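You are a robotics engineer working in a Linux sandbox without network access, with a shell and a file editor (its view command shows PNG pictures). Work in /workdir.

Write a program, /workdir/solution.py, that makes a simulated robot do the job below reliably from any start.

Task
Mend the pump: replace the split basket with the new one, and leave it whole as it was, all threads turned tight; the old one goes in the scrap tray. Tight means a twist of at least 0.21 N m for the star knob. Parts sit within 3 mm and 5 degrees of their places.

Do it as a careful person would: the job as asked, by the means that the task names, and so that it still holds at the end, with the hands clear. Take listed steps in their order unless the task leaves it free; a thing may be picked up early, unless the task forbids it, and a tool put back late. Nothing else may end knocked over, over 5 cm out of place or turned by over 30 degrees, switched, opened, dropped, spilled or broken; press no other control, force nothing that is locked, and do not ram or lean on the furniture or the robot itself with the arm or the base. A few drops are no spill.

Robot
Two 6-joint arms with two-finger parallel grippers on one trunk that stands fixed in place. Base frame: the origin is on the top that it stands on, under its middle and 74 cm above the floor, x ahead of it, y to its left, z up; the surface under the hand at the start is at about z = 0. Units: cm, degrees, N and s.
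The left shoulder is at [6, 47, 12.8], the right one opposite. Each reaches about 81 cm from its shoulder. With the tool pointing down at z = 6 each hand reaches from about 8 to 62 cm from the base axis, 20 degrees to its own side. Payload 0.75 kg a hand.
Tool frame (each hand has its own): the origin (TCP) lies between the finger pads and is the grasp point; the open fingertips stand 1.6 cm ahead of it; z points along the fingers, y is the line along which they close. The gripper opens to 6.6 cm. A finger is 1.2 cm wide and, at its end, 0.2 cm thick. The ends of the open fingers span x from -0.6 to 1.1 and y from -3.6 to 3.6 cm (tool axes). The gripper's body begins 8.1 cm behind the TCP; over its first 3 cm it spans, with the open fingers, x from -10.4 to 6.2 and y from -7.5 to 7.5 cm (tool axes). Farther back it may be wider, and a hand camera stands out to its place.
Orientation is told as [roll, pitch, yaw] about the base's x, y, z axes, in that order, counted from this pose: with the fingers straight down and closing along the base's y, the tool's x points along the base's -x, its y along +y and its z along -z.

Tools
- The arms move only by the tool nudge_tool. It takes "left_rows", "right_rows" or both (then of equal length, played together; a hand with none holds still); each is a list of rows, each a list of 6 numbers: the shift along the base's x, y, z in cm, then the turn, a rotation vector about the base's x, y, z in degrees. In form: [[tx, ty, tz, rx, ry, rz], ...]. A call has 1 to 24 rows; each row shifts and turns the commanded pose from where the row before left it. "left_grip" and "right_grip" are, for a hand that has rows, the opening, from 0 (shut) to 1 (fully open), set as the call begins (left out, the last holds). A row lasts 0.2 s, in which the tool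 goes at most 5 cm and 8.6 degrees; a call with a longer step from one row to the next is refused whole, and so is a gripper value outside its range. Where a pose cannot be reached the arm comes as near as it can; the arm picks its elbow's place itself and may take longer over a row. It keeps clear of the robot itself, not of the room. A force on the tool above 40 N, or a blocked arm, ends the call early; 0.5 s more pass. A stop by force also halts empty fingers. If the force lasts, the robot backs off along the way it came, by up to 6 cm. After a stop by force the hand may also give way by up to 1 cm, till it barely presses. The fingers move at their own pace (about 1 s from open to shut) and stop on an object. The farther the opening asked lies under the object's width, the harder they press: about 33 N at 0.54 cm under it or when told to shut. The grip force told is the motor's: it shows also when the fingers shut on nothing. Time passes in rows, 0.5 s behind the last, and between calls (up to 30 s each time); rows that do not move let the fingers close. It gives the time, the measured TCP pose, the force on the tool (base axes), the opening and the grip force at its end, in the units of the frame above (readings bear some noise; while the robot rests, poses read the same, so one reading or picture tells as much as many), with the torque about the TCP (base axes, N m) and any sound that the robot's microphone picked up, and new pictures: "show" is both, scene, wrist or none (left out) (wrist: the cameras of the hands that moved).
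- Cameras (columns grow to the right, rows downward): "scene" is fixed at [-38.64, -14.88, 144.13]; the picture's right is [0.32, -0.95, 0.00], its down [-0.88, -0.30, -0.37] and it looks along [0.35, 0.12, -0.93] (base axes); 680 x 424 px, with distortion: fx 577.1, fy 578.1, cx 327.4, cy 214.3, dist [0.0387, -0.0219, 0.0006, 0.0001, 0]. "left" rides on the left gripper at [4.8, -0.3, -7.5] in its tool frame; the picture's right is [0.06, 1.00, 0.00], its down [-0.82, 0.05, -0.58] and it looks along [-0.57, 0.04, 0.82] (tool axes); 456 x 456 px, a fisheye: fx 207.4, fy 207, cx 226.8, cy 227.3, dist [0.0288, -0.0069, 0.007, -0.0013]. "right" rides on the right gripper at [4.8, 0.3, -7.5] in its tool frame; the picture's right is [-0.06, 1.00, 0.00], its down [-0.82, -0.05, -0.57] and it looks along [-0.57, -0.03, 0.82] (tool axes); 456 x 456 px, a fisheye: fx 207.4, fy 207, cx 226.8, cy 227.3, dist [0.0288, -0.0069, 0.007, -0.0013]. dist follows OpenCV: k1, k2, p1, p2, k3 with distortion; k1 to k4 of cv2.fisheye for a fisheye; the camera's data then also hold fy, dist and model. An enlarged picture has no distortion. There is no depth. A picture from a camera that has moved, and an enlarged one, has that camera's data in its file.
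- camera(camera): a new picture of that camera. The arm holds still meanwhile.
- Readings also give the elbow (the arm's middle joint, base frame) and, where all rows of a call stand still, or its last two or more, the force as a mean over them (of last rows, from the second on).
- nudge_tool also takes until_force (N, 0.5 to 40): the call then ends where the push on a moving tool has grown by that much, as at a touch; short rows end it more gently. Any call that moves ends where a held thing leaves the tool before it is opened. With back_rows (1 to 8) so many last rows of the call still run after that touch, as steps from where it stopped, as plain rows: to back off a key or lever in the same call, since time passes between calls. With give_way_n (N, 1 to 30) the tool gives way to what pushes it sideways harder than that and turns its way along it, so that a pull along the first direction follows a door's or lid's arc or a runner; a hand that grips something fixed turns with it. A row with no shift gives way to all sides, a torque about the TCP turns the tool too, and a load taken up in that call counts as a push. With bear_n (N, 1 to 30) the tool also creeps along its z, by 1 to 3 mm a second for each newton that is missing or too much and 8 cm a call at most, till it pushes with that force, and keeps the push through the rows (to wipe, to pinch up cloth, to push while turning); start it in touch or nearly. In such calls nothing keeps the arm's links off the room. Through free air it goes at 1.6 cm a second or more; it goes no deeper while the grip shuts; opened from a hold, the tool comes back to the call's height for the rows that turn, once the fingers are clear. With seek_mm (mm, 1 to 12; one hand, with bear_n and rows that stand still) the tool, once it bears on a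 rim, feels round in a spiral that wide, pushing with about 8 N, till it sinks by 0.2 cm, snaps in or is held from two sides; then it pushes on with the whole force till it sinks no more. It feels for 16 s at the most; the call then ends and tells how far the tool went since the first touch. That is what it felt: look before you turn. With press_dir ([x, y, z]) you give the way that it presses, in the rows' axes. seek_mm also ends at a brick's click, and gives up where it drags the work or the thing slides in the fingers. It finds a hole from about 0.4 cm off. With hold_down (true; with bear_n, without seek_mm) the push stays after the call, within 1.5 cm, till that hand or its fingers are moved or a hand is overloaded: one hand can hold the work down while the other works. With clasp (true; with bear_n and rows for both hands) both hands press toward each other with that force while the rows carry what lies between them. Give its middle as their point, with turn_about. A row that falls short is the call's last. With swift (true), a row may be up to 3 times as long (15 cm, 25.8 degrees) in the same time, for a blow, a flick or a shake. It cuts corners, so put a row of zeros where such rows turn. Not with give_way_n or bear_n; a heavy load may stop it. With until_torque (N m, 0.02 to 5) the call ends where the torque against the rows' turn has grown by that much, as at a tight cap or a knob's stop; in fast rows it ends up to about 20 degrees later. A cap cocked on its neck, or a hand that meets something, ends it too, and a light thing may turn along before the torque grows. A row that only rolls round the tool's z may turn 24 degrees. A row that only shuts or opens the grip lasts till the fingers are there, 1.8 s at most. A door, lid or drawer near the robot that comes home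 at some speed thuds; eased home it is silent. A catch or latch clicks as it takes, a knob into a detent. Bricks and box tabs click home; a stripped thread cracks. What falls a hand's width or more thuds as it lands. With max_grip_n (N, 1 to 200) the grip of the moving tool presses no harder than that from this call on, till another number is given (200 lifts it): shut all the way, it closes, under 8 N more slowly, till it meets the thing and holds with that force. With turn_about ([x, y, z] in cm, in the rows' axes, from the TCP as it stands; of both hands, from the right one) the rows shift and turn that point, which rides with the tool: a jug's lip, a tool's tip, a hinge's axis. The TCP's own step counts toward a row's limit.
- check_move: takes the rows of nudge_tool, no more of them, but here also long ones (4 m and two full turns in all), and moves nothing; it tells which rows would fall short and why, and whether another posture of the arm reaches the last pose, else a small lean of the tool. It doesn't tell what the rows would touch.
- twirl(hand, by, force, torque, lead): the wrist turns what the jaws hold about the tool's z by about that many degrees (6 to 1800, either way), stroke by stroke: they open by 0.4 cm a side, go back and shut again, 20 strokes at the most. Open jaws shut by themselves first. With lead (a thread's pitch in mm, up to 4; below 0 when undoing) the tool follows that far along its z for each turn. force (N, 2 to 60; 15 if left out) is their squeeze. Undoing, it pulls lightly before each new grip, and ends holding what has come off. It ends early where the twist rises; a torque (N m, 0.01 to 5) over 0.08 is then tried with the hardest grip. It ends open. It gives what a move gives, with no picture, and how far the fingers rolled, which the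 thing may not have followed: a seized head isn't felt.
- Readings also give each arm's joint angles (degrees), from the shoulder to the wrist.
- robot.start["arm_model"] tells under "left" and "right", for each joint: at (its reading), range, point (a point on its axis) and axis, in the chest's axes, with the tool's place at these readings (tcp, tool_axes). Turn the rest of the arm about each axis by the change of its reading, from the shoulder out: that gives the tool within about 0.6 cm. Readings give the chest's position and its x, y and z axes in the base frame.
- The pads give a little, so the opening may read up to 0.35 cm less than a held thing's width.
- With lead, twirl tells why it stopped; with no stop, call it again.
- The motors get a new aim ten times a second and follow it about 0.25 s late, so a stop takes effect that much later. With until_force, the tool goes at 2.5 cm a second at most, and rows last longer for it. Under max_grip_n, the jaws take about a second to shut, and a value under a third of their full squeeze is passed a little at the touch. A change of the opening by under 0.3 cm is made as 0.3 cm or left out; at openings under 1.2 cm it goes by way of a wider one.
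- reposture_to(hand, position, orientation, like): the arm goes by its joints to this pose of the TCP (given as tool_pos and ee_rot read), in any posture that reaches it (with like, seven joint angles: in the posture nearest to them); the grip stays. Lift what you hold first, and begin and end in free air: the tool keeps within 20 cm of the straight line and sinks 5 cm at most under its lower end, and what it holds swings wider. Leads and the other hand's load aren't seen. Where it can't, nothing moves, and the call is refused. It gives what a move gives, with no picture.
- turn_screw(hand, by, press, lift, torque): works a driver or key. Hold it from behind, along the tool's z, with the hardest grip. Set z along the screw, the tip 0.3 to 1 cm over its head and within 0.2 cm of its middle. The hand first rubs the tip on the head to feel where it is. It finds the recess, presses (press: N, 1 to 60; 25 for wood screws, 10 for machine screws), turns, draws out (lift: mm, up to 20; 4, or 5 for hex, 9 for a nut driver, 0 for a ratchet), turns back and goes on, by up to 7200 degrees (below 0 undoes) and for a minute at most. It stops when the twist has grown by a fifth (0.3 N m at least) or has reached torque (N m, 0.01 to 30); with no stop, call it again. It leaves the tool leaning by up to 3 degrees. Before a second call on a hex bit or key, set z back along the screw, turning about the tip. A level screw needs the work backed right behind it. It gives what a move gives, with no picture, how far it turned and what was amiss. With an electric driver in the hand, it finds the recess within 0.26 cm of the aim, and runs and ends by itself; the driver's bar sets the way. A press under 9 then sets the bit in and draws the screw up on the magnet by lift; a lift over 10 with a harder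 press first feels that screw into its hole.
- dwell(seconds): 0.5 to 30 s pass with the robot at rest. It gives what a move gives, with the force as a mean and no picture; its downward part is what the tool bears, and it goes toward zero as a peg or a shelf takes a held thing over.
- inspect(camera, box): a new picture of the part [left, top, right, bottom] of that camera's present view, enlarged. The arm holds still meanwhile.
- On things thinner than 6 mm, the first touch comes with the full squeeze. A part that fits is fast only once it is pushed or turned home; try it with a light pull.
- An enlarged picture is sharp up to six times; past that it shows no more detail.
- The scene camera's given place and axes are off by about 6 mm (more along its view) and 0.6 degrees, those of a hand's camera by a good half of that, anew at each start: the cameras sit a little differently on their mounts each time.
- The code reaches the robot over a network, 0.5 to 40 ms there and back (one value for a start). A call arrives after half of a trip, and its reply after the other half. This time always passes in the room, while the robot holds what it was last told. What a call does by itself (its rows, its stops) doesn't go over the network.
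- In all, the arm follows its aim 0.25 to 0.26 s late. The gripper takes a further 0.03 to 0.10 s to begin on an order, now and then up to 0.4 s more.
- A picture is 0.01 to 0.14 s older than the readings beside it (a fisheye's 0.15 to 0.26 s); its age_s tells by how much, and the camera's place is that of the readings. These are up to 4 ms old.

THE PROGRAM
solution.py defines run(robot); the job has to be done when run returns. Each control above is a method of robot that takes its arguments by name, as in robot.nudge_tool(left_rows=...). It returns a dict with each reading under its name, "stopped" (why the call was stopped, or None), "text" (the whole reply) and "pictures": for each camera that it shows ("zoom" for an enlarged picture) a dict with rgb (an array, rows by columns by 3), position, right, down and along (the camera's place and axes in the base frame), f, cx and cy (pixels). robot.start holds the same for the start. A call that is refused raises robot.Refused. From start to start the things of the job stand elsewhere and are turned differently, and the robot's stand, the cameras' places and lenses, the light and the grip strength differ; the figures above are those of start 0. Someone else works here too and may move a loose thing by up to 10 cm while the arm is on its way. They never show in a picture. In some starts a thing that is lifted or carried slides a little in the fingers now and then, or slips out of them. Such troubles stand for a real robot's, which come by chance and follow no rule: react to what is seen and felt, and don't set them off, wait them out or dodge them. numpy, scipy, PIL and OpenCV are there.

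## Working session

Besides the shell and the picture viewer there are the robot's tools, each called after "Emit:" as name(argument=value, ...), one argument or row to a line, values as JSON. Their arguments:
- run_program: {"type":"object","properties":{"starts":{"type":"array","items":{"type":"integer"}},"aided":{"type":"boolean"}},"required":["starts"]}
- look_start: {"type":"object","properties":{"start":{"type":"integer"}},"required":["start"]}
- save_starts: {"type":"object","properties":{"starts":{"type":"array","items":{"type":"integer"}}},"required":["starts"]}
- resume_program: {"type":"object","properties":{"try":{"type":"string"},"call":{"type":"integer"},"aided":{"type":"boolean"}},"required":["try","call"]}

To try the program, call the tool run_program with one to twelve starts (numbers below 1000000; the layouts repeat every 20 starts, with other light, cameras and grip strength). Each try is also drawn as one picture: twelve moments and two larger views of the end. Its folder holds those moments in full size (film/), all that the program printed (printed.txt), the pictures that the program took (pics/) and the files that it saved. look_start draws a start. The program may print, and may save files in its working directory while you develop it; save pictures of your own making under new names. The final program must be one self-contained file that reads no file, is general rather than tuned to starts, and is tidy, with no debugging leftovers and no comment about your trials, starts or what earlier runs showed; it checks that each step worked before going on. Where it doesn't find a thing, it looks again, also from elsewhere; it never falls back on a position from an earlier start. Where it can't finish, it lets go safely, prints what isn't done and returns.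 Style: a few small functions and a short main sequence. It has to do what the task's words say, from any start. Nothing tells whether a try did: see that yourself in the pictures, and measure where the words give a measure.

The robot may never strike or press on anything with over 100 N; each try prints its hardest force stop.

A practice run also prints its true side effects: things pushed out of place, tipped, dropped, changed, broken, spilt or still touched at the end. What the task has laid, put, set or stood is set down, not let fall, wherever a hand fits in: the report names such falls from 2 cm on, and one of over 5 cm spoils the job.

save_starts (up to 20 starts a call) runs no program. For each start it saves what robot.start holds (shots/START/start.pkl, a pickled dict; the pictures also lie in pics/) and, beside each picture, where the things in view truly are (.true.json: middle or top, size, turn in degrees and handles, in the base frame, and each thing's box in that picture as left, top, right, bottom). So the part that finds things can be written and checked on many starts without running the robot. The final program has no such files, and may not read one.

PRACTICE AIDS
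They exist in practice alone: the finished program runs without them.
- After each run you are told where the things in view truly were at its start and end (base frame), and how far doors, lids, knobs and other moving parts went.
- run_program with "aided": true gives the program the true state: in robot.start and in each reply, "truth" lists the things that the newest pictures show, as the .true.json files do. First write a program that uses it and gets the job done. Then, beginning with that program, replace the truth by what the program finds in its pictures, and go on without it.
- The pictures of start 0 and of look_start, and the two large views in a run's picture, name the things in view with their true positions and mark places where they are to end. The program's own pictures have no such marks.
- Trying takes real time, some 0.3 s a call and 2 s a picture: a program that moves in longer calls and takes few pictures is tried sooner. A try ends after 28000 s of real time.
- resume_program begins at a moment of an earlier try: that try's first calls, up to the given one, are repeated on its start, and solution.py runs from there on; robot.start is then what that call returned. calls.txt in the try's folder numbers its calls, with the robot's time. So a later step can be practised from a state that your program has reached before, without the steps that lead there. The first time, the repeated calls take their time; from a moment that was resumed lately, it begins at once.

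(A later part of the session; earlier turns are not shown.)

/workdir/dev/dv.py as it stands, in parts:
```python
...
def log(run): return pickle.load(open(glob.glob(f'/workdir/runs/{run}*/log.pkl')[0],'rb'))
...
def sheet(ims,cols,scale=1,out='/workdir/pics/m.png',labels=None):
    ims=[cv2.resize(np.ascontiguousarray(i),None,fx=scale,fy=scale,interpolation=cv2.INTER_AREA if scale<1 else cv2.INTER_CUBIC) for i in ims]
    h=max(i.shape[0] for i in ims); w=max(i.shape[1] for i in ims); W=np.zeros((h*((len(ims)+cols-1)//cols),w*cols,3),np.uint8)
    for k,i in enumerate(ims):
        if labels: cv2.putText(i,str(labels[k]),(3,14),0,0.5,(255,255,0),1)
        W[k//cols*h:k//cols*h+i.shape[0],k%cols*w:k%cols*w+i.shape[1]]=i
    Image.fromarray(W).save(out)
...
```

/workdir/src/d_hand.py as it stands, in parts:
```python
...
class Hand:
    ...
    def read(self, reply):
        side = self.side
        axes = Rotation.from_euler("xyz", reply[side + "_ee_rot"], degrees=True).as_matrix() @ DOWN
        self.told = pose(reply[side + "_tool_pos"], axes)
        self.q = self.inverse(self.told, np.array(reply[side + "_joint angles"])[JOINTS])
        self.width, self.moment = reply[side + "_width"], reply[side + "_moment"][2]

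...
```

```bash
cd /workdir; cat src/c_vision.py src/d_hand.py
```

```text
# ---------------------------------------------------------------- pictures

CELL = 0.4
GRID = np.stack(np.meshgrid(np.arange(-20, 66, CELL), np.arange(-58, 58, CELL), indexing="ij"), -1)


class View:
    def __init__(self, picture):
        self.rgb = cv2.GaussianBlur(picture["rgb"].astype(np.float32) / 255, (0, 0), 0.7)
        self.f, self.c = np.array([picture["f"], picture["fy"]]), np.array([picture["cx"], picture["cy"]])
        self.k = [*picture["dist"][::-1], 1]

    def project(self, points):
        """Fisheye pixels of points given in the camera's axes."""
        x, y, z = np.moveaxis(points, -1, 0)
        r = np.hypot(x, y) + 1e-9
        t = np.arctan2(r, z)
        g = np.minimum(t, 1.5) * np.polyval(self.k, np.minimum(t, 1.5) ** 2) / r
        return np.stack([x * g, y * g], -1) * self.f + self.c

    def inside(self, uv):
        framed = ((uv > 2) & (uv < np.array(self.rgb.shape[1::-1]) - 3)).all(-1)
        return framed & (norm(uv - self.c, axis=-1) < 1.08 * self.f[0])

    def sample(self, uv):
        uv = uv.astype(np.float32)
        return cv2.remap(self.rgb, uv[..., 0], uv[..., 1], cv2.INTER_LINEAR, borderMode=cv2.BORDER_REPLICATE)


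def cast(things, rays):
    """Distance and shade of what rays from the camera meet first; things are (solids, pose)."""
    far, shade = np.full(len(rays), 1e6), np.full(len(rays), TABLE)
    for solids, T in things:
        eye, local = inv(T)[:3, 3], rays @ T[:3, :3]
        for solid in solids:
            t = solid.hit(eye, local)
            shade[t < far] = solid.shade
            far = np.minimum(far, t)
    return far, shade


def edges(view, solids, T, others, spacing):
    """Visible outline points of a thing: their places on it, pixels, normals and contrasts."""
    rows = []
    for solid in solids:
        if solid.sharp and solid.shade != HIDDEN:
            X, along = solid.outline(inv(T)[:3, 3], spacing)
            rows.append(np.c_[X, along, X - solid.points.mean(0), np.full(len(X), solid.shade)])
    rows = np.concatenate(rows)
    rows = rows[view.inside(view.project(apply(T, rows[:, :3])))]
    X, along, out, own = np.split(rows, [3, 6, 9], axis=1)
    P = apply(T, X)
    pixel = np.cross(P, along @ T[:3, :3].T)
    outward = np.sign((pixel * (out @ T[:3, :3].T)).sum(1))
    pixel *= (outward * norm(P, axis=1) / (norm(pixel, axis=1) + 1e-12) / view.f[0])[:, None]
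    far, shade = cast([(solids, T), *others], np.concatenate([P + pixel * k for k in (-0.05, -2, 0.3, 2.5)]))
    far, shade = far.reshape(4, -1), shade.reshape(4, -1)
    weights, uv = CONTRAST[shade[2], shade[0]], view.project(P)
    normal = view.project(P + pixel) - uv
    ok = ((shade[0] == own[:, 0]) & (shade[0] == shade[1]) & (shade[2] == shade[3])
          & (far[0] > 0.93) & (far[2] > 0.99) & weights.any(1))
    return X[ok], uv[ok], normal[ok] / norm(normal[ok], axis=1)[:, None], weights[ok]


def search(view, uv, normal, weights, reach):
    """Where along each normal the expected contrast lies, and how strong it is."""
    s = np.arange(-reach - 1, reach + 1.01, 0.5)
    value = (view.sample(uv[:, None] + normal[:, None] * s[:, None]) * weights[:, None]).sum(2)
    rise = value[:, 2:] - value[:, :-2]
    before, here, after, s = rise[:, :-2], rise[:, 1:-1], rise[:, 2:], s[2:-2]
    score = np.sqrt(np.maximum(here, 0)) * np.exp(-0.5 * (s / reach) ** 2) * (here >= before) * (here > after)
    best = np.arange(len(uv)), score.argmax(1)
    a, b, c, found = before[best], here[best], after[best], score[best] > 0
    return s[best[1]] + 0.25 * (a - c) / np.minimum(a - 2 * b + c, -1e-9) * found, b * found


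def fit(view, solids, guess, spread, others, reaches, spacing):
    """Pose of a thing in the camera's axes by its outlines, its covariance, and the share that matched."""
    prior = inv(spread if np.ndim(spread) == 2 else np.diag(np.square(spread, dtype=float)))
    T = guess
    for reach in reaches:
        X, uv, normal, weights = edges(view, solids, T, others, spacing)
        if len(X) < 25:
            return guess, inv(prior), 0.0
        shift, strength = search(view, uv, normal, weights, reach)
        target, clear = uv + normal * shift[:, None], np.clip((strength - 0.008) / 0.03, 0, 1)

        def miss(e):
            return ((view.project(apply(T @ twist(e), X)) - target) * normal).sum(1)

        J = slopes(miss, 6)
        for k in range(1, 7):
            r = miss(np.zeros(6))
            w = 0.25 * clear / (1 + (r / max(0.7, reach * 0.6 ** k)) ** 2) ** 2
            cov = inv(J.T @ (J * w[:, None]) + prior)
            T = T @ twist(-cov @ (J.T @ (w * r) + prior @ gap(guess, T)))
    INFO.update(uv=view.project(apply(T, X)), good=(clear > 0.3) & (abs(r) < 1))  # dev
    return T, cov, np.mean((clear > 0.3) & (abs(r) < 1))


def from_above(hand, view, height):
    """The picture laid out on GRID at a height, and which cells it shows."""
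    P = apply(inv(hand.camera()), np.dstack([GRID, np.full(GRID.shape[:2], height)]))
    uv = view.project(P)
    seen = view.inside(uv)
    seen[seen] = cast(hand.blinds(), P[seen])[0] > 1
    return view.sample(uv), seen


def spots(hand, view, shade, height, radii, count):
    """Places where a disc or ring of that shade stands out most from what is round it."""
    rgb, seen = from_above(hand, view, height)
    value, seen = rgb @ CONTRAST[shade, TABLE] * seen, seen.astype(float)
    n = int(1.7 * radii[1] / CELL) + 1
    r = np.hypot(*np.mgrid[-n:n + 1, -n:n + 1]) * CELL

    def mean(inner, outer):
        kernel = ((r >= inner) & (r <= outer)).astype(float)
        return cv2.filter2D(value, -1, kernel) / np.maximum(cv2.filter2D(seen, -1, kernel), 0.3 * kernel.sum())

    around = mean(1.25 * radii[1], 1.7 * radii[1])
    if radii[0]:
        around = np.maximum(around, mean(0.4 * radii[0], 0.85 * radii[0]))
    score = (mean(*radii) - around) * seen
    places = []
    while len(places) < count and score.max() > 0.02:
        places.append(GRID[np.unravel_index(score.argmax(), score.shape)])
        score[norm(GRID - places[-1], axis=2) < 2 * radii[1]] = 0
    return places


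def bare_table(hand, view):
    """For each cell of GRID, how far the plain surface round it reaches."""
    rgb, seen = from_above(hand, view, 0)
    light = np.log(cv2.GaussianBlur(rgb.mean(2), (0, 0), 1) + 0.05)
    plain = seen & (np.hypot(*np.gradient(light)) < 0.03)
    return cv2.distanceTransform(np.pad(plain, 1).astype(np.uint8), cv2.DIST_L2, 5)[1:-1, 1:-1] * CELL


# ---------------------------------------------------------------- arms

JOINTS = [0, 1, 3, 4, 5, 6]
PLAY = np.array([0.27, 0.65, 0.6, 0.2, 0.15, 0.3])      # how far each joint trails its aim
SMALL = np.array([0.03, 0.04, 0.05, 0.08, 0.06, 0.15])  # joint moves not worth making
OPEN, WRIST, REACH = 6.6, (0, 0, -20), 59.2


class Hand:
    """An arm with its camera.

    error is what a Kalman filter has learnt from pictures: six joint offsets, six numbers for the
    camera's seat, and the pump's x, y and yaw.
    """

    def __init__(self, robot, side):
        self.robot, self.side, self.outward = robot, side, 1 if side == "left" else -1
        model, chest = robot.start["arm_model"][side], np.array(robot.start["chest position"])
        self.q0, self.points = np.array(model["at"])[JOINTS], np.array(model["point"])[JOINTS] + chest
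        self.axes = np.array([axis / norm(axis) for axis in np.array(model["axis"])[JOINTS]])
        self.T0 = pose(model["tcp"] + chest, turn(turn_of(np.array(model["tool_axes"]).T)))
        self.shoulder = np.array([6, 47 * self.outward, 12.8])
        self.error = np.zeros(15)
        self.cov = np.diag(np.square([1.5, 1, 1, 3, 3, 3, 0.3, 0.3, 0.3, 0.35, 0.35, 0.35, 2, 2, 6]))
        self.slack, self.aim = np.zeros(6), DOWN
        self.load = self.grip = None
        self.read(robot.start)
        camera = robot.start["pictures"][side]
        axes = np.array([camera["right"], camera["down"], camera["along"]]).T
        self.seat = inv(self.told) @ pose(camera["position"], turn(turn_of(axes)))

    def forward(self, q):
        """The tool's pose at these joint angles, and its Jacobian."""
        T, axes, points = np.eye(4), [], []
        for point, axis, R in zip(self.points, self.axes, turn(self.axes * (q - self.q0)[:, None])):
            points.append(apply(T, point))
            axes.append(T[:3, :3] @ axis)
            T = T @ pose(point - R @ point, R)
        T = T @ self.T0
        return T, np.c_[np.radians(np.cross(axes, T[:3, 3] - points)), axes].T

    def inverse(self, T, q):
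        for _ in range(40):
            now, J = self.forward(q)
            e = step(now, T)
            if abs(e).max() < 1e-3:
                break
            dq = np.linalg.solve(J.T @ J + 1e-5 * np.eye(6), J.T @ e)
            q = q + dq * min(1, 15 / abs(dq).max())
        return wrap(q)

    def read(self, reply):
        side = self.side
        axes = Rotation.from_euler("xyz", reply[side + "_ee_rot"], degrees=True).as_matrix() @ DOWN
        self.told = pose(reply[side + "_tool_pos"], axes)
        self.q = self.inverse(self.told, np.array(reply[side + "_joint angles"])[JOINTS])
        self.width, self.moment = reply[side + "_width"], reply[side + "_moment"][2]

    def tool(self, change=0.0):
        return self.forward(self.q + (self.error + change)[:6])[0]

    def mount(self, change=0.0):
        return self.seat @ twist((self.error + change)[6:12])

    def camera(self, change=0.0):
        return self.tool(change) @ self.mount(change)

    def pump(self, change=0.0):
        x, y, yaw = (self.error + change)[12:]
        return level(x, y, 0, yaw)

    def blinds(self):
        """What hides part of the camera's view, in its axes."""
        held = [(hidden(self.load.solids), inv(self.mount()) @ self.grip)] if self.load else []
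        return [(hidden(fingers(self.width)), inv(self.mount())), *held]

    def stretch(self, T):
        return norm(apply(T, WRIST) - self.shoulder)

    def bearing(self, T):
        x, y, _ = T[:3, 3] - self.shoulder
        return np.degrees(np.arctan2(y, x))

    def wrist(self, T):
        """How far the last joint is from its middle at that pose, anticlockwise as seen from above."""
        return wrap(yaw_of(T) - self.bearing(T @ pose(WRIST)))

    def joints(self, T):
        return self.inverse(T, self.q + self.error[:6]) - self.error[:6]

    def rows(self, start, goal, stride):
        """Rows along a straight line that turn the tool the way its joints can."""
        a, b = self.forward(start)[0][:3, 3], self.forward(goal)[0][:3, 3]
        rows = np.full((1, 6), np.inf)
        n = int(norm(b - a) / stride)
        while norm(rows[:, 3:], axis=1).max() > 2.3 * stride:
            n += 1 + n // 4
            way = [pose(a + (b - a) * t, self.forward(start + (goal - start) * t)[0][:3, :3])
                   for t in np.linspace(0, 1, n + 1)]
            rows = np.array([step(A, B) for A, B in zip(way, way[1:])])
        return rows

    def can_pass(self, poses):
        joints = [self.q, *map(self.joints, poses)]
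        rows = np.concatenate([self.rows(a, b, 25) for a, b in zip(joints, joints[1:])])
        return "every row is in reach" in self.robot.check_move(**{self.side + "_rows": rows.tolist()})

    def nudge(self, rows, opening=None, **options):
        options[self.side + "_rows"] = np.array(rows, float).tolist()
        if opening is not None:
            options[self.side + "_grip"] = float(np.clip(opening / OPEN, 0, 1))
        reply = self.robot.nudge_tool(**options)
        self.read(reply)
        for row in rows:
            self.aim = turn(row[3:]) @ self.aim
        if reply["stopped"]:
            self.aim, self.slack = self.told[:3, :3], np.zeros(6)
        return reply

    def roll(self, by, **options):
        """Turn the last joint alone, anticlockwise as seen from above."""
        n = int(np.ceil(abs(by) / 23))
        return self.nudge([np.r_[0, 0, 0, -self.aim[:, 2] * by / n]] * n, **options)

    def move(self, T, **options):
        """Go straight to T, first taking up the play of the joints that turn round."""
        start, goal = self.q, self.joints(T)
        way = np.where(abs(goal - start) > SMALL, np.sign(goal - start), self.slack)
        extra = 0.8 * (way - self.slack) * PLAY
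        rows = self.rows(start + extra, goal + extra, 3)
        rows[0] += step(self.forward(start)[0], self.forward(start + extra)[0])
        for k in range(0, len(rows), 24):
            stopped = self.nudge(rows[k:k + 24], **options)["stopped"]
            if stopped:
                raise Failed(f"the {self.side} hand was stopped: {stopped}")
        rest = np.clip(self.slack + (goal + extra - self.q) / PLAY, -1, 1)
        self.slack = np.where(abs(self.q - start) > 1.5 * PLAY, way, rest)

    def settle(self, T, within=0.1, **options):
        for _ in range(7):
            e = step(self.tool(), T)
            if norm(e[:2]) < within and abs(e[2]) < 2 * within and norm(e[3:]) < 8 * within:
                break
            self.move(T, **options)

    def sink(self, T):
        """Go down to T in short steps and end pressing lightly; False if something holds the hand up."""
        while True:
            above = self.tool()[2, 3] - T[2, 3]
            self.move(raised(T, above - 0.9 if above > 0.9 else -0.25))
            left = self.tool()[2, 3] - T[2, 3]
            if left < 0.2 or above - left < 0.15:
                return left < 0.35

    def picture(self):
        return View(self.nudge([STILL], show="wrist")["pictures"][self.side])

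    def sight(self, view, solids, seen_as, others, reaches, spacing):
        """Correct error by a thing whose pose in the camera's axes is seen_as(change of error)."""
        guess = seen_as(0.0)
        J = slopes(lambda e: gap(guess, seen_as(e)), len(self.error))
        spread = J @ self.cov @ J.T + 1e-6 * np.eye(6)
        T, cov, share = fit(view, solids, guess, spread, others, reaches, spacing)
        if share < 0.6:
            return False
        gain = self.cov @ J.T @ inv(spread)
        self.error = self.error + gain @ gap(guess, T)
        self.cov = self.cov - gain @ (spread - cov) @ gain.T
        return True
```

```bash
cd /workdir; cat dev/common.py; cat dev/spy.py; cat dev/dv.py; cat dev/e13.py
```

```text
class Ctx: pass
def setup(robot, c=None):
    C=Ctx(); C.robot=robot
    c=c or (things(robot.truth,"strainer lid") or [dict(centre=(20,0))])[0]["centre"]; C.W=level(c[0],c[1])
    C.S=PUMP+shifted(LID,level(0,0,11.8))+shifted(KNOB,level(0,6.8,13.3))+shifted(KNOB,level(0,-6.8,13.3))
    C.H={s:Hand(robot,s) for s in ('left','right')}
    return C
def look(C,h,reaches=(8,5,3,2),tag='pump',held=(),S=None):
    v=h.picture(); h.cov[:6,:6]+=np.eye(6)*0.1**2; T0=h.tool()
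    q=h.sight(v,S or C.S,lambda e:inv(h.camera(e))@C.W,[(hidden(fingers(h.width)),inv(h.mount()))]+list(held),reaches=reaches); keep(tag,h,v,W=C.W)
    print('look',h.side[0],'%.2f'%q,step(T0,h.tool()))
    return v
def calibrate(C,h,sg):
    h.move(C.W@pose((0,sg*6.8,24),DOWN)); v=look(C,h,(20,20,14,10,6,3,2))
    q=h.sight(v,fingers(h.width),lambda e:inv(h.mount(e)),[(C.S,inv(h.camera())@C.W)],reaches=(16,10,6,3,2),spacing=0.1); print('fingers',q,h.error[8:])
    h.move(C.W@level(0,sg*6.8,22,sg*50)@pose(axes=DOWN)); v=look(C,h)
    q=h.sight(v,fingers(h.width),lambda e:inv(h.mount(e)),[(C.S,inv(h.camera())@C.W)],reaches=(6,3,2),spacing=0.1); print('fingers',q,h.error[8:])
def say(C,h,tag,*names):
    r=h.reply; T=inv(C.W)@h.tool()
    print(tag,T[:3,3],'yaw %.0f'%yaw_of(T),'tilt',T[:2,2]*57.3,'w',h.width,'F',r[h.side+'_contact_force'],'M',r[h.side+'_moment'],brief(r),tr(C.robot,*names))

def see(C,h,v,S,guess,spread,reaches=(12,8,5,3,2),spacing=0.2):
    cam=h.camera(); T,_,q=fit(v,S,inv(cam)@guess,spread,[(hidden(fingers(h.width)),inv(h.mount())),(C.S,inv(cam)@C.W)],reaches=reaches,spacing=spacing)
    print('see %.2f'%q,step(guess,cam@T)); return cam@T
def inhand(C,h,S,grip,tag,pump=True,spread=(.2,.2,.2,2,2,2)):
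    v=look(C,h,tag=tag,held=[(hidden(S),inv(h.mount())@grip)]) if pump else h.picture()
    if not pump: keep(tag,h,v)
    return inv(h.tool())@see(C,h,v,S,h.tool()@grip,spread)


import pickle, traceback
np.set_printoptions(precision=2, suppress=True, linewidth=200)
CALLS=[]; LOG=[]
class Spy:
    def __init__(s, robot):
        s._r=robot; s.start=robot.start; s.Refused=robot.Refused; s.truth=robot.start.get('truth')
        CALLS.append(('start',{}, {k:v for k,v in robot.start.items() if k!='pictures'}))
    def __getattr__(s, n):
        f=getattr(s._r,n)
        def g(**kw):
            r=f(**kw); CALLS.append((n,kw,{k:v for k,v in r.items() if k!='pictures'})); s.truth=r.get('truth'); return r
        return g
def things(truth, name): return [t for t in truth if t['name']==name]
def keep(tag, hand, view, **kw):
    LOG.append(dict(tag=tag, side=hand.side, pic=view.pic, q=hand.q, w=hand.width, error=hand.error, seat=hand.seat, tool=hand.tool(), cam=hand.camera(), truth=hand.robot.truth, call=len(CALLS)-1, **kw))
def brief(r):
    return ' | '.join(l for l in r['text'].split('\n') if not any(l.startswith(a) for a in ('left_','right_','chest','left joints','right joints')))
def tr(robot,*names):
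    return [(t['centre'],t['yaw'],t['tilt']) for t in robot.truth if t['name'] in names]
def run(robot):
    try: main(Spy(robot))
    except Exception: traceback.print_exc()
    finally: pickle.dump(CALLS, open('calls.pkl','wb')); pickle.dump(LOG, open('log.pkl','wb'))
BASE=[0]
def checkpoint(name,C):
    r=C.robot; C.robot=None
    for h in C.H.values(): h.robot=None
    st={k:v for k,v in vars(C).items()}
    H={s:{k:v for k,v in vars(h).items() if k!='reply'} for s,h in C.H.items()}; st['H']=H
    st={k:v for k,v in st.items() if k!='S'}
    n=BASE[0]+len(CALLS)-1
    pickle.dump((n,st),open(f'ck_{name}.pkl','wb')); print('CHECKPOINT',name,n)
    C.robot=r
    for h in C.H.values(): h.robot=r
def restore(robot,run,name,C):
    n,st=pickle.load(open(f'/workdir/runs/{run}/ck_{name}.pkl','rb')); BASE[0]=n
    vars(C).update(st); C.robot=robot
    for s,d in st['H'].items():
        h=Hand.__new__(Hand); vars(h).update(d); h.robot=robot; h.reply=robot.start; C.H[s]=h
    return C
import pickle, sys, time, glob, json
from PIL import Image
for f in ('core.py','hand.py','shapes.py'): exec(open('/workdir/dev/'+f).read())
np.set_printoptions(precision=2, suppress=True, linewidth=200)
def log(run): return pickle.load(open(glob.glob(f'/workdir/runs/{run}*/log.pkl')[0],'rb'))
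def calls(run): return pickle.load(open(glob.glob(f'/workdir/runs/{run}*/calls.pkl')[0],'rb'))
def sheet(ims,cols,scale=1,out='/workdir/pics/m.png',labels=None):
    ims=[cv2.resize(np.ascontiguousarray(i),None,fx=scale,fy=scale,interpolation=cv2.INTER_AREA if scale<1 else cv2.INTER_CUBIC) for i in ims]
    h=max(i.shape[0] for i in ims); w=max(i.shape[1] for i in ims); W=np.zeros((h*((len(ims)+cols-1)//cols),w*cols,3),np.uint8)
    for k,i in enumerate(ims):
        if labels: cv2.putText(i,str(labels[k]),(3,14),0,0.5,(255,255,0),1)
        W[k//cols*h:k//cols*h+i.shape[0],k%cols*w:k%cols*w+i.shape[1]]=i
    Image.fromarray(W).save(out)
def draw(view,info,scale=1,im=None):
    if im is None: im=cv2.resize(view.pic['rgb'],None,fx=scale,fy=scale,interpolation=cv2.INTER_CUBIC)
    for u,g in zip(info.get('uv',[]),info.get('good',[])):
        cv2.circle(im,tuple(np.round(((u+.5)*scale-.5)*16).astype(int)),14,(0,255,0) if g else (255,0,255),-1,cv2.LINE_AA,4)
    return im
def things(truth, name): return [t for t in truth if t['name']==name]
def bundle(items,PAR,build,fixed=(),rounds=4,reaches=(4,3),sig=0.3,spacing=0.25,base=()):
    """items: dict(v,T,others,kind,sigma[,T0]); build(par,item)->solids"""
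    PAR=dict(PAR); P0=dict(PAR); names=[n for n in PAR if n not in fixed]
    for rd in range(rounds):
        H=np.zeros((len(names),)*2); b=np.zeros(len(names)); qs=[]; cache={}
        for it in items:
            key=it.get('kind')
            if key not in cache:
                cache[key]=(build(PAR,it),[[so.pts for so in build({**PAR,n:PAR[n]+1e-3},it)] for n in names])
            S,dS=cache[key]; v=it['v']; info={}; sg=np.array(it.get('sigma',(2,2,2,5,5,5)),float); T0=it.get('T0',it['T'])
            T,_,q=fit(v,S,T0,sg,it['others'],reaches=reaches,spacing=spacing,start=it['T'],info=info)
            if q==0: continue
            it['T']=T; qs.append(q); it['q']=q; it['info']=info
            I=info['I']; si,a,c=I[:,:3].T.astype(int); t=I[:,3:4]; n=info['n']
            st=np.cumsum([0]+[len(so.pts) for so in S])
            def pts(Ps): V=np.concatenate(Ps); return V[st[si]+a]*(1-t)+V[st[si]+c]*t
            f=lambda T,X:((v.project(apply(T,X))-info['tgt'])*n).sum(1)
            X=pts([so.pts for so in S]); r=f(T,X)
            Jp=np.array([(f(T@twist(e),X)-r)/1e-3 for e in np.eye(6)*1e-3]).T
            Jm=np.array([(f(T,pts(d))-r)/1e-3 for d in dS]).T
            cc=reaches[-1] if rd<rounds-2 else 1.2
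            w=info['w']/(1+(r/cc)**2)**2
            A=Jp.T@(Jp*w[:,None])+np.diag(4/sg**2); B=Jp.T@(Jm*w[:,None])
            H+=Jm.T@(Jm*w[:,None])-B.T@np.linalg.solve(A,B); b+=Jm.T@(w*r)-B.T@np.linalg.solve(A,Jp.T@(w*r)+4*gap(T0,T)/sg**2)
        x=np.array([PAR[n]-P0[n] for n in names]); H+=np.eye(len(names))*4/sig**2
        dx=-np.linalg.solve(H,b+x*4/sig**2)
        for n,d in zip(names,dx): PAR[n]=round(float(PAR[n]+d),3)
        print('r%d q %.3f step %.2f;'%(rd,np.mean(qs),abs(dx).max()),end=' ',flush=True)
    sd=np.sqrt(np.diag(inv(H)))
    print('\n'+' '.join('%s=%.2f(%.0f)'%(n,PAR[n],s*1000) for n,s in zip(names,sd)))
    return PAR
def main(robot):
    C=setup(robot); L,R=C.H['left'],C.H['right']
    if abs(L.told[1,3])<100:
        for rows in ([[0,0,-3,0,0,0]],[[-25,-L.told[1,3],0,0,0,0],[90,0,0,0,0,0]]):
            r=robot.check_move(left_rows=rows); pickle.dump(r,open('cm%d.pkl'%len(rows),'wb'))
    for h,sg in ((L,1),(R,-1)): h.move(pose((24,sg*38,32),DOWN),opening=6.6)
    for h,sg in ((L,1),(R,-1)):
        h.read(robot.dwell(seconds=0.5))
        h.move(pose((20,sg*24,33),DOWN)); keep('side',h,h.picture())
        h.move(pose((24,sg*12,28),DOWN)); keep('mid',h,h.picture())
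        h.move(pose((24,sg*38,32),DOWN))
```

```bash
cd /workdir; cat dev/e9.py dev/e10.py dev/e11.py dev/e12.py; cat dev/lay.py
```

```text
def unscrew(C,h,sg):
    W=C.W; A=W@level(0,sg*6.8,0,-120 if sg>0 else -60)
    h.settle(A@pose((0,0,20),DOWN),opening=4.6); look(C,h)
    for i in range(20):
        T=A@pose((0,0,17.1+0.05*i),DOWN)
        if i==0 or norm(step(h.tool(),T)[:3])>0.2: h.settle(T,within=0.12)
        h.nudge([STILL],opening=0)
        h.roll(180); T=h.tool()
        h.move(raised(T,0.5))
        if h.tool()[2,3]-T[2,3]>0.28: say(C,h,'free %d'%i,'star knob'); break
        h.move(T,opening=4.6); h.roll(-180)
    h.move(raised(h.tool(),3))
def main(robot):
    C=setup(robot); W=C.W; L,R=C.H['left'],C.H['right']
    R.move(pose((26,-35,30),DOWN))
    C.spot={}
    for h,sg,spot,home in ((L,1,(3,23),(22,30,36)),(R,-1,(5,-20),None)):
        h.read(robot.dwell(seconds=0.5))
        calibrate(C,h,sg); unscrew(C,h,sg); keep('knob in hand',h,h.picture())
        dz=h.tool()[2,3]-max(t[0][2] for t in tr(robot,'star knob'))+1.8
        h.move(pose((*spot,22),DOWN)); h.settle(pose((*spot,dz+1.5),DOWN),within=0.15); say(C,h,'over','star knob')
        h.move(pose((*spot,dz-0.2),DOWN)); say(C,h,'down','star knob')
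        h.nudge([STILL],opening=5); say(C,h,'open','star knob'); h.move(raised(h.tool(),6)); keep('knob on table',h,h.picture()); say(C,h,'up','star knob')
        h.move(raised(h.tool(),14))
        if home: h.move(pose(home,DOWN))
        C.S=C.S[:-len(KNOB)] if sg<0 else PUMP+shifted(LID,level(0,0,11.8))+shifted(KNOB,level(0,-6.8,13.3))
    checkpoint('knobs',C)
    h=R
    for y,yaw in ((-6.8,60),(0,0)):
        h.settle(W@level(0,y,21,yaw)@pose(axes=DOWN),opening=3); look(C,h,tag='lid on')
    h.settle(W@pose((0,0,17.15),DOWN)); h.nudge([STILL],opening=0); say(C,h,'grip','strainer lid'); keep('lid in hand',h,h.picture())
    for i in range(5): h.move(raised(h.tool(),0.6)); say(C,h,'lift','strainer lid')
    h.move(raised(h.tool(),4)); keep('lid in hand',h,h.picture())
    spot=(38,-22)
    h.move(pose((*spot,24),DOWN)); keep('lid in hand',h,h.picture()); dz=h.tool()[2,3]-things(robot.truth,'strainer lid')[0]['foot_top_z'][0]
    h.settle(pose((*spot,dz+1.5),DOWN),within=0.15); h.move(pose((*spot,dz-0.2),DOWN)); say(C,h,'down','strainer lid')
    h.nudge([STILL],opening=3.5); h.move(raised(h.tool(),7)); keep('lid on table',h,h.picture()); say(C,h,'up','strainer lid')
    h.move(raised(h.tool(),12),opening=6.6); C.S=PUMP
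    checkpoint('open',C)
    for p,yaw in (((0,0,22),0),((-3,0,26),0),((0,-4,19),60),((0,-2,19),-60),((5,-3,20),0)):
        h.move(W@level(*p,yaw)@pose(axes=DOWN)); look(C,h,tag='open')
    keep('z',h,View(robot.inspect(camera='right',box=[128,20,328,220])['pictures']['zoom']))
    print(robot.truth)
def main(robot):
    C=restore(robot,'015_start1','open',Ctx()); W=C.W; L,R=C.H['left'],C.H['right']; C.S=PUMP+MOUTH
    h=R
    h.settle(W@pose((0,0,19),DOWN),opening=3.6); look(C,h,tag='old in pot')
    h.settle(W@pose((0,0,14.4),DOWN)); h.nudge([STILL],opening=0); say(C,h,'grip','split basket'); keep('old in hand',h,h.picture())
    for i in range(3): h.move(raised(h.tool(),1)); say(C,h,'lift','split basket')
    h.move(raised(h.tool(),5.5)); keep('old in hand',h,h.picture()); say(C,h,'lift','split basket')
    spot=(21.5,-28.4)
    h.move(pose((*spot,23),DOWN)); keep('old in hand',h,h.picture()); dz=h.tool()[2,3]-things(robot.truth,'split basket')[0]['foot_top_z'][0]+0.4
    h.settle(pose((*spot,dz+1.5),DOWN),within=0.15); h.move(pose((*spot,dz-0.3),DOWN)); say(C,h,'down','split basket')
    h.nudge([STILL],opening=4); h.move(raised(h.tool(),7)); keep('old in tray',h,h.picture()); say(C,h,'up','split basket')
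    h.move(pose((26,-35,30),DOWN))
    h=L; h.read(robot.dwell(seconds=0.5))
    h.move(pose((16,20,30),DOWN),opening=6.6); keep('new',h,h.picture())
    c=things(robot.truth,'new basket')[0]['centre']; B=level(c[0],c[1])
    for p,yaw in (((0,0,18),0),((3,3,15),-50),((-3,0,13),0),((0,0,12),0)):
        h.move(B@level(*p,yaw)@pose(axes=DOWN)); keep('new',h,h.picture())
    h.settle(B@pose((0,0,7.7),DOWN),opening=4); keep('new',h,h.picture()); h.nudge([STILL],opening=0); say(C,h,'grip','new basket'); keep('new in hand',h,h.picture())
    h.move(raised(h.tool(),15)); keep('new in hand',h,h.picture()); say(C,h,'lift','new basket')
    basket=[(hidden([drum(WHITE,(3.3,4.4),(0,5)),drum(WHITE,0.9,(5,8))]),inv(h.mount())@inv(pose((0,0,7.7),DOWN)))]
    h.settle(W@pose((0,0,22),DOWN),within=0.15); look(C,h,tag='new in hand',held=basket); say(C,h,'over','new basket')
    h.settle(W@pose((0,0,17),DOWN)); look(C,h,tag='new in hand',held=basket); say(C,h,'in','new basket')
    h.settle(W@pose((0,0,15.8),DOWN)); say(C,h,'in','new basket')
    for z in (15,14.5,14.2,14): h.move(W@pose((0,0,z),DOWN)); say(C,h,'in','new basket')
    h.nudge([STILL],opening=4); h.move(raised(h.tool(),6)); look(C,h,tag='new in pot'); say(C,h,'up','new basket')
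    h.move(pose((22,30,36),DOWN))
    h=R; h.read(robot.dwell(seconds=0.5))
    c=things(robot.truth,'strainer lid')[0]['centre']; B=level(c[0],c[1])
    for p,yaw in (((0,0,18),0),((3,-3,14),50),((0,0,11),0)):
        h.move(B@level(*p,yaw)@pose(axes=DOWN),opening=6.6); keep('lid on table',h,h.picture())
    h.settle(B@pose((0,0,5.35),DOWN),opening=3.5); h.nudge([STILL],opening=0); keep('lid in hand',h,h.picture())
    h.move(raised(h.tool(),17)); keep('lid in hand',h,h.picture())
    h.move(W@pose((0,0,22),DOWN)); keep('lid in hand',h,h.picture()); say(C,h,'over','strainer lid')
    checkpoint('lid',C)
def main(robot):
    C=restore(robot,'015_start1','open',Ctx()); W=C.W; L,R=C.H['left'],C.H['right']; C.S=PUMP+MOUTH
    h=R
    h.move(W@pose((0,0,19),DOWN),opening=3.6)
    h.settle(W@pose((0,0,13.9),DOWN)); h.nudge([STILL],opening=0); say(C,h,'grip','split basket')
    h.move(raised(h.tool(),10.5))
    spot=(21.5,-28.4)
    h.move(pose((*spot,24.4),DOWN)); dz=7.6
    h.move(pose((*spot,dz+1.5),DOWN)); h.move(pose((*spot,dz-0.3),DOWN)); say(C,h,'down','split basket')
    h.nudge([STILL],opening=4); h.move(raised(h.tool(),7))
    h.move(pose((26,-35,30),DOWN))
    h=L; h.read(robot.dwell(seconds=0.5)); S=basket(WHITE)
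    B=level(16,20); h.move(B@pose((0,0,13),DOWN),opening=5); B=see(C,h,h.picture(),S,B,(1,1,.2,1,1,.01))
    h.settle(B@pose((0,0,7.2),DOWN)); h.nudge([STILL],opening=0); say(C,h,'grip','new basket'); grip=inv(h.tool())@B
    h.move(raised(h.tool(),17.3)); grip=inhand(C,h,S,grip,'new',False)
    h.move(W@level(0,0,17)@inv(grip)); h.settle(W@level(0,0,13.5)@inv(grip),within=0.15); grip=inhand(C,h,S,grip,'new'); say(C,h,'over','new basket')
    h.settle(W@level(0,0,9)@inv(grip)); grip=inhand(C,h,S,grip,'new'); say(C,h,'in','new basket')
    h.settle(W@level(0,0,8)@inv(grip)); say(C,h,'in','new basket')
    h.move(W@level(0,0,6.3)@inv(grip)); say(C,h,'in','new basket')
    h.nudge([STILL],opening=4); h.move(raised(h.tool(),6)); v=look(C,h,tag='new in pot'); see(C,h,v,S,W@level(0,0,6.7),(.3,.3,.5,3,3,.01)); say(C,h,'up','new basket')
    h.move(pose((22,30,36),DOWN))
    h=R; h.read(robot.dwell(seconds=0.5)); C.S=PUMP+MOUTH; S=LID
    B=level(38,-22); h.move(B@pose((0,0,12),DOWN),opening=4); B=see(C,h,h.picture(),S,B,(1,1,.2,1,1,5))
    h.settle(B@pose((0,0,5.35),DOWN)); h.nudge([STILL],opening=0); grip=inv(h.tool())@B; say(C,h,'grip','strainer lid')
    h.move(raised(h.tool(),17)); grip=inhand(C,h,S,grip,'lid',False)
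    h.move(W@level(0,0,16.5)@inv(grip)); grip=inhand(C,h,S,grip,'lid')
    h.settle(W@level(0,0,14.3)@inv(grip)); C.grip=grip=inhand(C,h,S,grip,'lid'); say(C,h,'over','strainer lid')
    checkpoint('lid',C)
    def rel(): return gap(W,h.tool()@grip)
    for d in ((0,0),(0.1,0),(-0.1,0),(0,0.1),(0,-0.1),(0.2,0),(0,0.2)):
        h.settle(W@level(*d,14.15)@inv(grip),within=0.05,tries=8); a=rel()
        h.move(W@level(*d,13.2)@inv(grip)); print(d,a,rel(),h.reply['right_contact_force'],tr(robot,'strainer lid'))
        h.move(W@level(*d,14.5)@inv(grip))
    grip=inhand(C,h,S,grip,'lid')
def main(robot):
    C=restore(robot,'017_start1','lid',Ctx()); W=C.W; L,R=C.H['left'],C.H['right']; C.S=PUMP+MOUTH; grip=C.grip
    h=R
    h.settle(W@level(0,0,14.15)@inv(grip)); h.move(W@level(0,0,12.8)@inv(grip)); h.move(W@level(0,0,11.4)@inv(grip)); say(C,h,'lid','strainer lid'); print(gap(W,h.tool()@grip))
    h.nudge([STILL],opening=3.5); h.move(raised(h.tool(),6)); C.S=PUMP+MOUTH[2:]+shifted(LID,level(0,0,11.8)); look(C,h,tag='lid on')
    h.move(pose((5,-20,24),DOWN),opening=5); h.move(pose((5,-20,10),DOWN))
    B=see(C,h,h.picture(),KNOB,level(5,-20),(1,1,.2,1,1,15),spacing=0.1)
    h.settle(B@pose((0,0,3.8),DOWN)); h.nudge([STILL],opening=0); grip=inv(h.tool())@B; say(C,h,'grip','star knob')
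    h.move(raised(h.tool(),18)); grip=inhand(C,h,KNOB,grip,'knob',False)
    A=W@level(0,-6.8,0,120)
    h.move(A@level(0,0,18)@inv(grip)); grip=inhand(C,h,KNOB,grip,'knob'); print(gap(inv(pose((0,0,3.8),DOWN)),grip))
    h.settle(A@level(0,0,14.9)@inv(grip)); C.grip=grip=inhand(C,h,KNOB,grip,'knob'); say(C,h,'over','star knob')
    checkpoint('knob',C)
    def rel(tag): print(tag,gap(A,h.tool()@grip)[:3],'q6 %.1f'%h.q[5],'F',h.reply['right_contact_force'],'M',h.reply['right_moment'],'w',h.width,tr(robot,'star knob')[1],brief(h.reply)[:90].split('| right joints')[0])
    h.settle(A@level(0,0,14.7)@inv(grip),within=0.05); rel('over')
    h.move(A@level(0,0,13.6)@inv(grip)); rel('down')
    for i in range(16):
        if i:
            h.nudge([STILL],opening=4.6); h.roll(180); T=A@pose((0,0,17.75-0.05*i),DOWN)
            if norm(step(h.tool(),T)[:3])>0.2: h.settle(T,within=0.12)
            h.nudge([STILL],opening=0)
        if i<11:
            h.roll(-180,rise=-0.05); rel('turn %d'%i)
        else:
            for k in range(18):
                h.roll(-10); rel('step %d %d'%(i,k))
                if abs(h.reply['right_moment'][2])>0.2: break
            else: continue
            for k in range(25):
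                h.roll(-2); rel('tight %d'%k)
            break
import json,numpy as np,cv2
img=np.full((4*260,5*300,3),255,np.uint8)
for s in range(20):
    T=json.load(open(f'../shots/{s}/pics/000_scene.true.json'))['things']
    ox,oy=(s%5)*300+150,(s//5)*260+200
    P=lambda x,y:(int(ox-y*2.4),int(oy-x*2.4))
    for x in range(-20,80,10): cv2.line(img,P(x,-60),P(x,60),(235,235,235))
    for y in range(-60,61,10): cv2.line(img,P(-20,y),P(70,y),(235,235,235))
    for c in ((0,0),(6,47),(6,-47)): cv2.circle(img,P(*c),int(2.4*(5 if c[1]==0 else 10)),(0,0,0))
    for t in T:
        if t['name']=='poolpump scrap': continue
        if 'yaw' not in t: print(s,t); continue
        c=np.array(t['centre'][:2]); a=np.radians(t['yaw']); R=np.array([[np.cos(a),-np.sin(a)],[np.sin(a),np.cos(a)]]); h=np.array(t['size'][:2])/2
        pts=[P(*(c+R@(h*k))) for k in ((1,1),(1,-1),(-1,-1),(-1,1))]
        cv2.polylines(img,[np.array(pts)],True,{'scrap tray':(0,160,0),'new basket':(200,0,200),'star knob':(0,0,255)}.get(t['name'],(90,90,90)))
    cv2.putText(img,str(s),(ox-140,oy-180),0,0.5,(0,0,0))
cv2.imwrite('../pics/m.png',img)
```

View /workdir/start0/pics/000_scene.png

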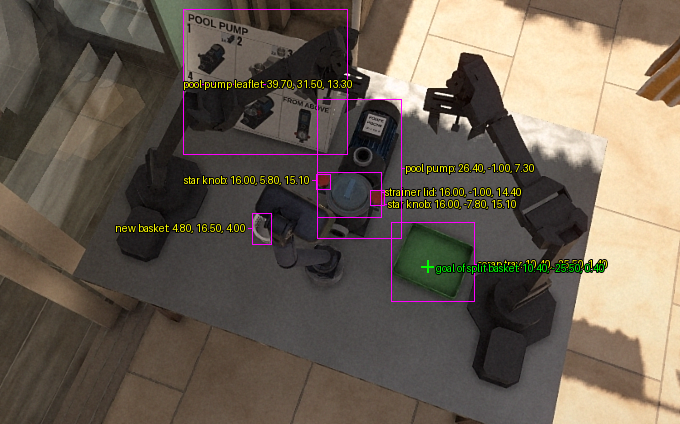

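```bash
cd /workdir/dev; python3 lay.py; cp ../pics/m.png ../pics/lay.png; python3 - <<'E'
import json
for s in range(20):
    T=json.load(open(f'../shots/{s}/pics/000_scene.true.json'))['things']
    d={t['name']:t for t in T}
    f=lambda n:(d[n]['centre'][:2],d[n].get('yaw')) if n in d else None
    print(s,f('strainer lid'),'new',f('new basket'),'tray',f('scrap tray'),'leaf',f('pool pump leaflet'), d.get('pool pump leaflet',{}).get('size'))
E
cat t6.py; ls ../runs
```

```text
5 {'name': 'garden sliding door', 'centre': [51.7, 71.3, 39.4], 'handles': [[-14.5, 77.1, 29.0]], 'moves': 'slides', 'axis': [1.0, 0.0, 0.0], 'now': 125.0, 'shut_open': [0.0, 125.0], 'box': [-28, -7, 176, 409]}
8 {'name': 'garden sliding door', 'centre': [46.7, 71.3, 39.4], 'handles': [[-19.5, 77.1, 29.0]], 'moves': 'slides', 'axis': [1.0, 0.0, 0.0], 'now': 125.0, 'shut_open': [0.0, 125.0], 'box': [-28, -7, 262, 349]}
0 ([16.0, -1.0], -90.0) new ([4.8, 16.5], -175.0) tray ([10.4, -25.5], -95.0) leaf ([39.7, 31.5], -88.0) [42.0, 19.3, 26.5]
1 ([16.0, -1.0], -90.0) new ([15.8, 19.9], -2.0) tray ([21.5, -28.4], -115.0) leaf ([45.2, 32.8], -91.0) [42.0, 19.3, 26.5]
2 ([16.0, 4.0], -90.0) new ([17.7, 25.3], -154.0) tray ([21.4, -23.8], -71.0) leaf ([46.3, 37.1], -97.0) [42.0, 19.3, 26.5]
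3 ([26.0, 4.0], -90.0) new ([27.9, 27.8], 133.0) tray ([33.8, -20.9], -72.0) leaf ([55.1, 38.1], -93.0) [42.0, 19.3, 26.5]
4 ([26.0, 4.0], -90.0) new ([29.7, 30.3], 27.0) tray ([39.5, -26.5], -94.0) leaf ([52.2, 38.8], -75.0) [42.0, 19.3, 26.5]
5 ([26.0, -6.0], -90.0) new ([9.5, 12.2], -49.0) tray ([30.5, -37.9], -74.0) leaf ([56.9, 27.7], -92.0) [42.0, 19.3, 26.5]
6 ([21.0, -1.0], -90.0) new ([5.0, 11.5], 180.0) tray ([25.5, -24.5], -93.0) leaf ([42.7, 33.3], -93.0) [42.0, 19.3, 26.5]
7 ([16.0, 4.0], -90.0) new ([12.7, 26.2], 132.0) tray ([28.9, -28.5], -100.0) leaf ([39.7, 36.2], -78.0) [42.0, 19.3, 26.5]
8 ([21.0, -6.0], -90.0) new ([27.8, 17.1], 2.0) tray ([33.6, -27.5], -112.0) leaf ([52.7, 26.4], -87.0) [42.0, 19.3, 26.5]
9 ([26.0, 9.0], -90.0) new ([27.0, 36.4], -112.0) tray None leaf ([54.9, 41.7], -88.0) [42.0, 19.3, 26.5]
10 ([26.0, 4.0], -90.0) new ([20.4, 20.5], 70.0) tray None leaf ([56.1, 39.1], -81.0) [42.0, 19.3, 26.5]
11 ([21.0, -1.0], -90.0) new ([27.9, 24.0], -50.0) tray ([24.3, -26.0], -121.0) leaf ([48.4, 33.0], -91.0) [42.0, 19.3, 26.5]
12 ([26.0, 9.0], -90.0) new ([22.1, 31.5], 135.0) tray None leaf ([53.9, 42.7], -97.0) [42.0, 19.3, 26.5]
13 ([16.0, 4.0], -90.0) new ([12.7, 21.6], -178.0) tray ([21.8, -27.5], -77.0) leaf ([43.6, 40.1], -97.0) [42.0, 19.3, 26.5]
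14 ([21.0, 4.0], -90.0) new ([16.7, 25.0], -103.0) tray ([21.7, -19.5], -116.0) leaf ([43.8, 36.5], -108.0) [42.0, 19.3, 26.5]
15 ([16.0, 4.0], -90.0) new ([9.0, 20.2], 83.0) tray ([9.4, -20.4], -86.0) leaf ([41.8, 38.9], -73.0) [42.0, 19.3, 26.5]
16 ([21.0, -1.0], -90.0) new ([19.7, 23.8], -6.0) tray ([15.9, -29.0], -115.0) leaf ([39.0, 36.4], -94.0) [42.0, 19.3, 26.5]
17 ([16.0, 4.0], -90.0) new ([22.2, 30.1], 107.0) tray ([20.1, -21.7], -75.0) leaf ([43.9, 38.0], -89.0) [42.0, 19.3, 26.5]
18 ([21.0, -1.0], -90.0) new ([25.2, 18.1], -110.0) tray ([15.7, -21.8], -58.0) leaf ([51.4, 31.0], -89.0) [42.0, 19.3, 26.5]
19 ([16.0, 4.0], -90.0) new ([17.4, 20.1], -142.0) tray ([22.9, -24.6], -65.0) leaf ([44.4, 37.5], -93.0) [42.0, 19.3, 26.5]
exec(open('dv.py').read())
CELL=0.4
GRID=np.stack(np.meshgrid(np.arange(-16,62,CELL),np.arange(-56,56,CELL),indexing='ij'),-1)
def top_view(view,cam,others,height):
    P=apply(inv(cam),np.dstack([GRID,np.full(GRID.shape[:2],height)]))
    uv=view.project(P); seen=view.inside(uv)
    seen[seen]=cast(others,P[seen])[0]>1
    return view.sample(uv),seen
ims=[];lab=[]
for s in (0,2,4,5,6,7,9,12,13,15,16,19):
    L=pickle.load(open(f'/workdir/runs/019_start{s}/log.pkl','rb'))
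    for l in L:
        if l['tag']!='side': continue
        v=View(l['pic']); t=time.time()
        rgb,seen=top_view(v,l['cam'],[(fingers(l['w']),inv(l['cam'])@l['tool'])],0)
        g=np.log(cv2.GaussianBlur(rgb.mean(2),(0,0),1)+0.05); e=np.hypot(*np.gradient(g))
        bare=seen&(e<0.03)
        d=cv2.distanceTransform(bare.astype(np.uint8),cv2.DIST_L2,5)*CELL
        im=(rgb*255*seen[...,None]).astype(np.uint8); im[~bare&seen,0]=255; im[d>4,1]=200; im[d>9,2]=255
        im=im[::-1,::-1]; im=im[:,:170] if l['side']=='left' else im[:,110:]
        ims.append(im); lab.append(f"{s}")
print(time.time()-t)
sheet(ims,8,1.15,labels=lab)
002_start1
003_start12
003_start14
003_start8
004_start12
004_start8
005_start8
006_start11
007_start11
008_start10
009_start14
010_start13
010_start14
010_start16
010_start4
011_start18
011_start3
012_start1
013_start1
014_start1
015_start1
016_start1
017_start1
018_start1
019_start0
019_start12
019_start13
019_start15
019_start16
019_start19
019_start2
019_start4
019_start5
019_start6
019_start7
019_start9
```

View /workdir/pics/lay.png

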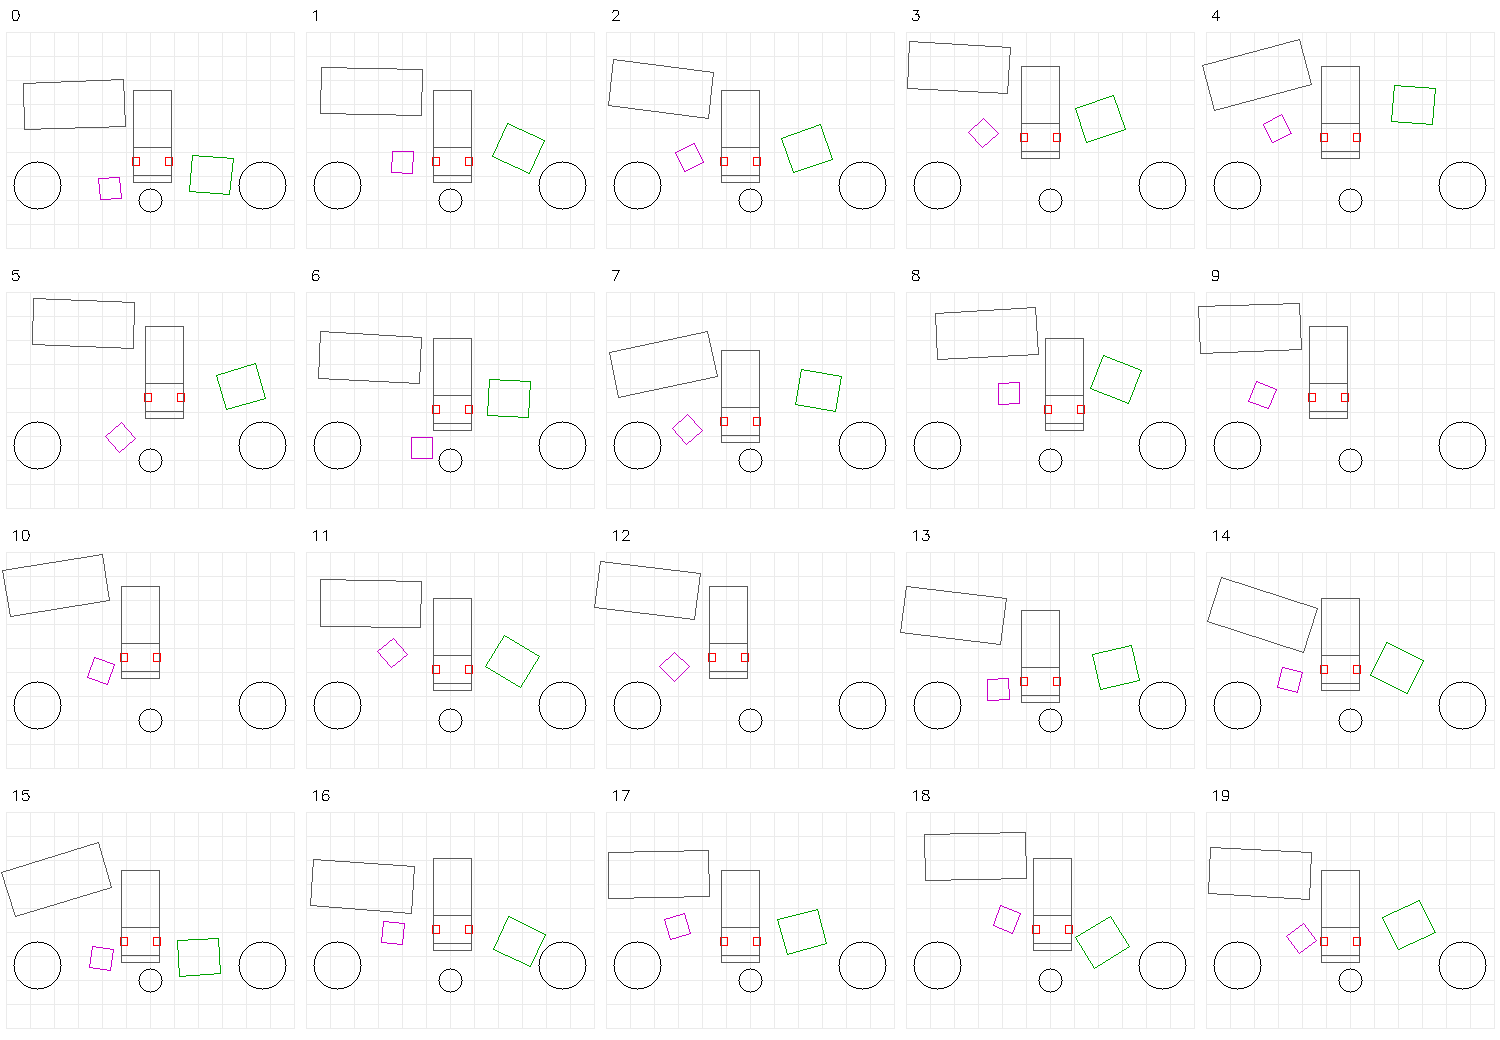

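```bash
cd /workdir/dev; python3 - <<'E'
exec(open('dv.py').read())
ims=[];lab=[]
for s in (0,6,9,5):
    L=pickle.load(open(f'/workdir/runs/019_start{s}/log.pkl','rb'))
    for l in L:
        ims.append(l['pic']['rgb']); lab.append(f"{s} {l['side']} {l['tag']}")
sheet(ims,4,0.8,labels=lab)
E
ls ../runs/019_start6 ../runs/019_start6/film; cat ../runs/019_start6/calls.txt | head -20
```

```text
../runs/019_start6:
calls.pkl
calls.txt
cm1.pkl
cm2.pkl
film
film.png
log.pkl
pics
printed.txt
solution.py

../runs/019_start6/film:
00_0s.png
01_0s.png
02_6s.png
03_6s.png
04_6s.png
05_13s.png
06_13s.png
07_18s.png
08_18s.png
09_18s.png
10_21s.png
11_21s.png
1 0.1 s check_move
2 0.1 s check_move
3 2.6 s nudge_tool
4 4.7 s nudge_tool
5 5.8 s dwell
6 7.3 s nudge_tool
7 8.0 s nudge_tool
8 9.6 s nudge_tool
9 10.3 s nudge_tool
10 12.6 s nudge_tool
11 13.7 s dwell
12 15.2 s nudge_tool
13 15.9 s nudge_tool
14 17.5 s nudge_tool
15 18.2 s nudge_tool
16 20.6 s nudge_tool
```

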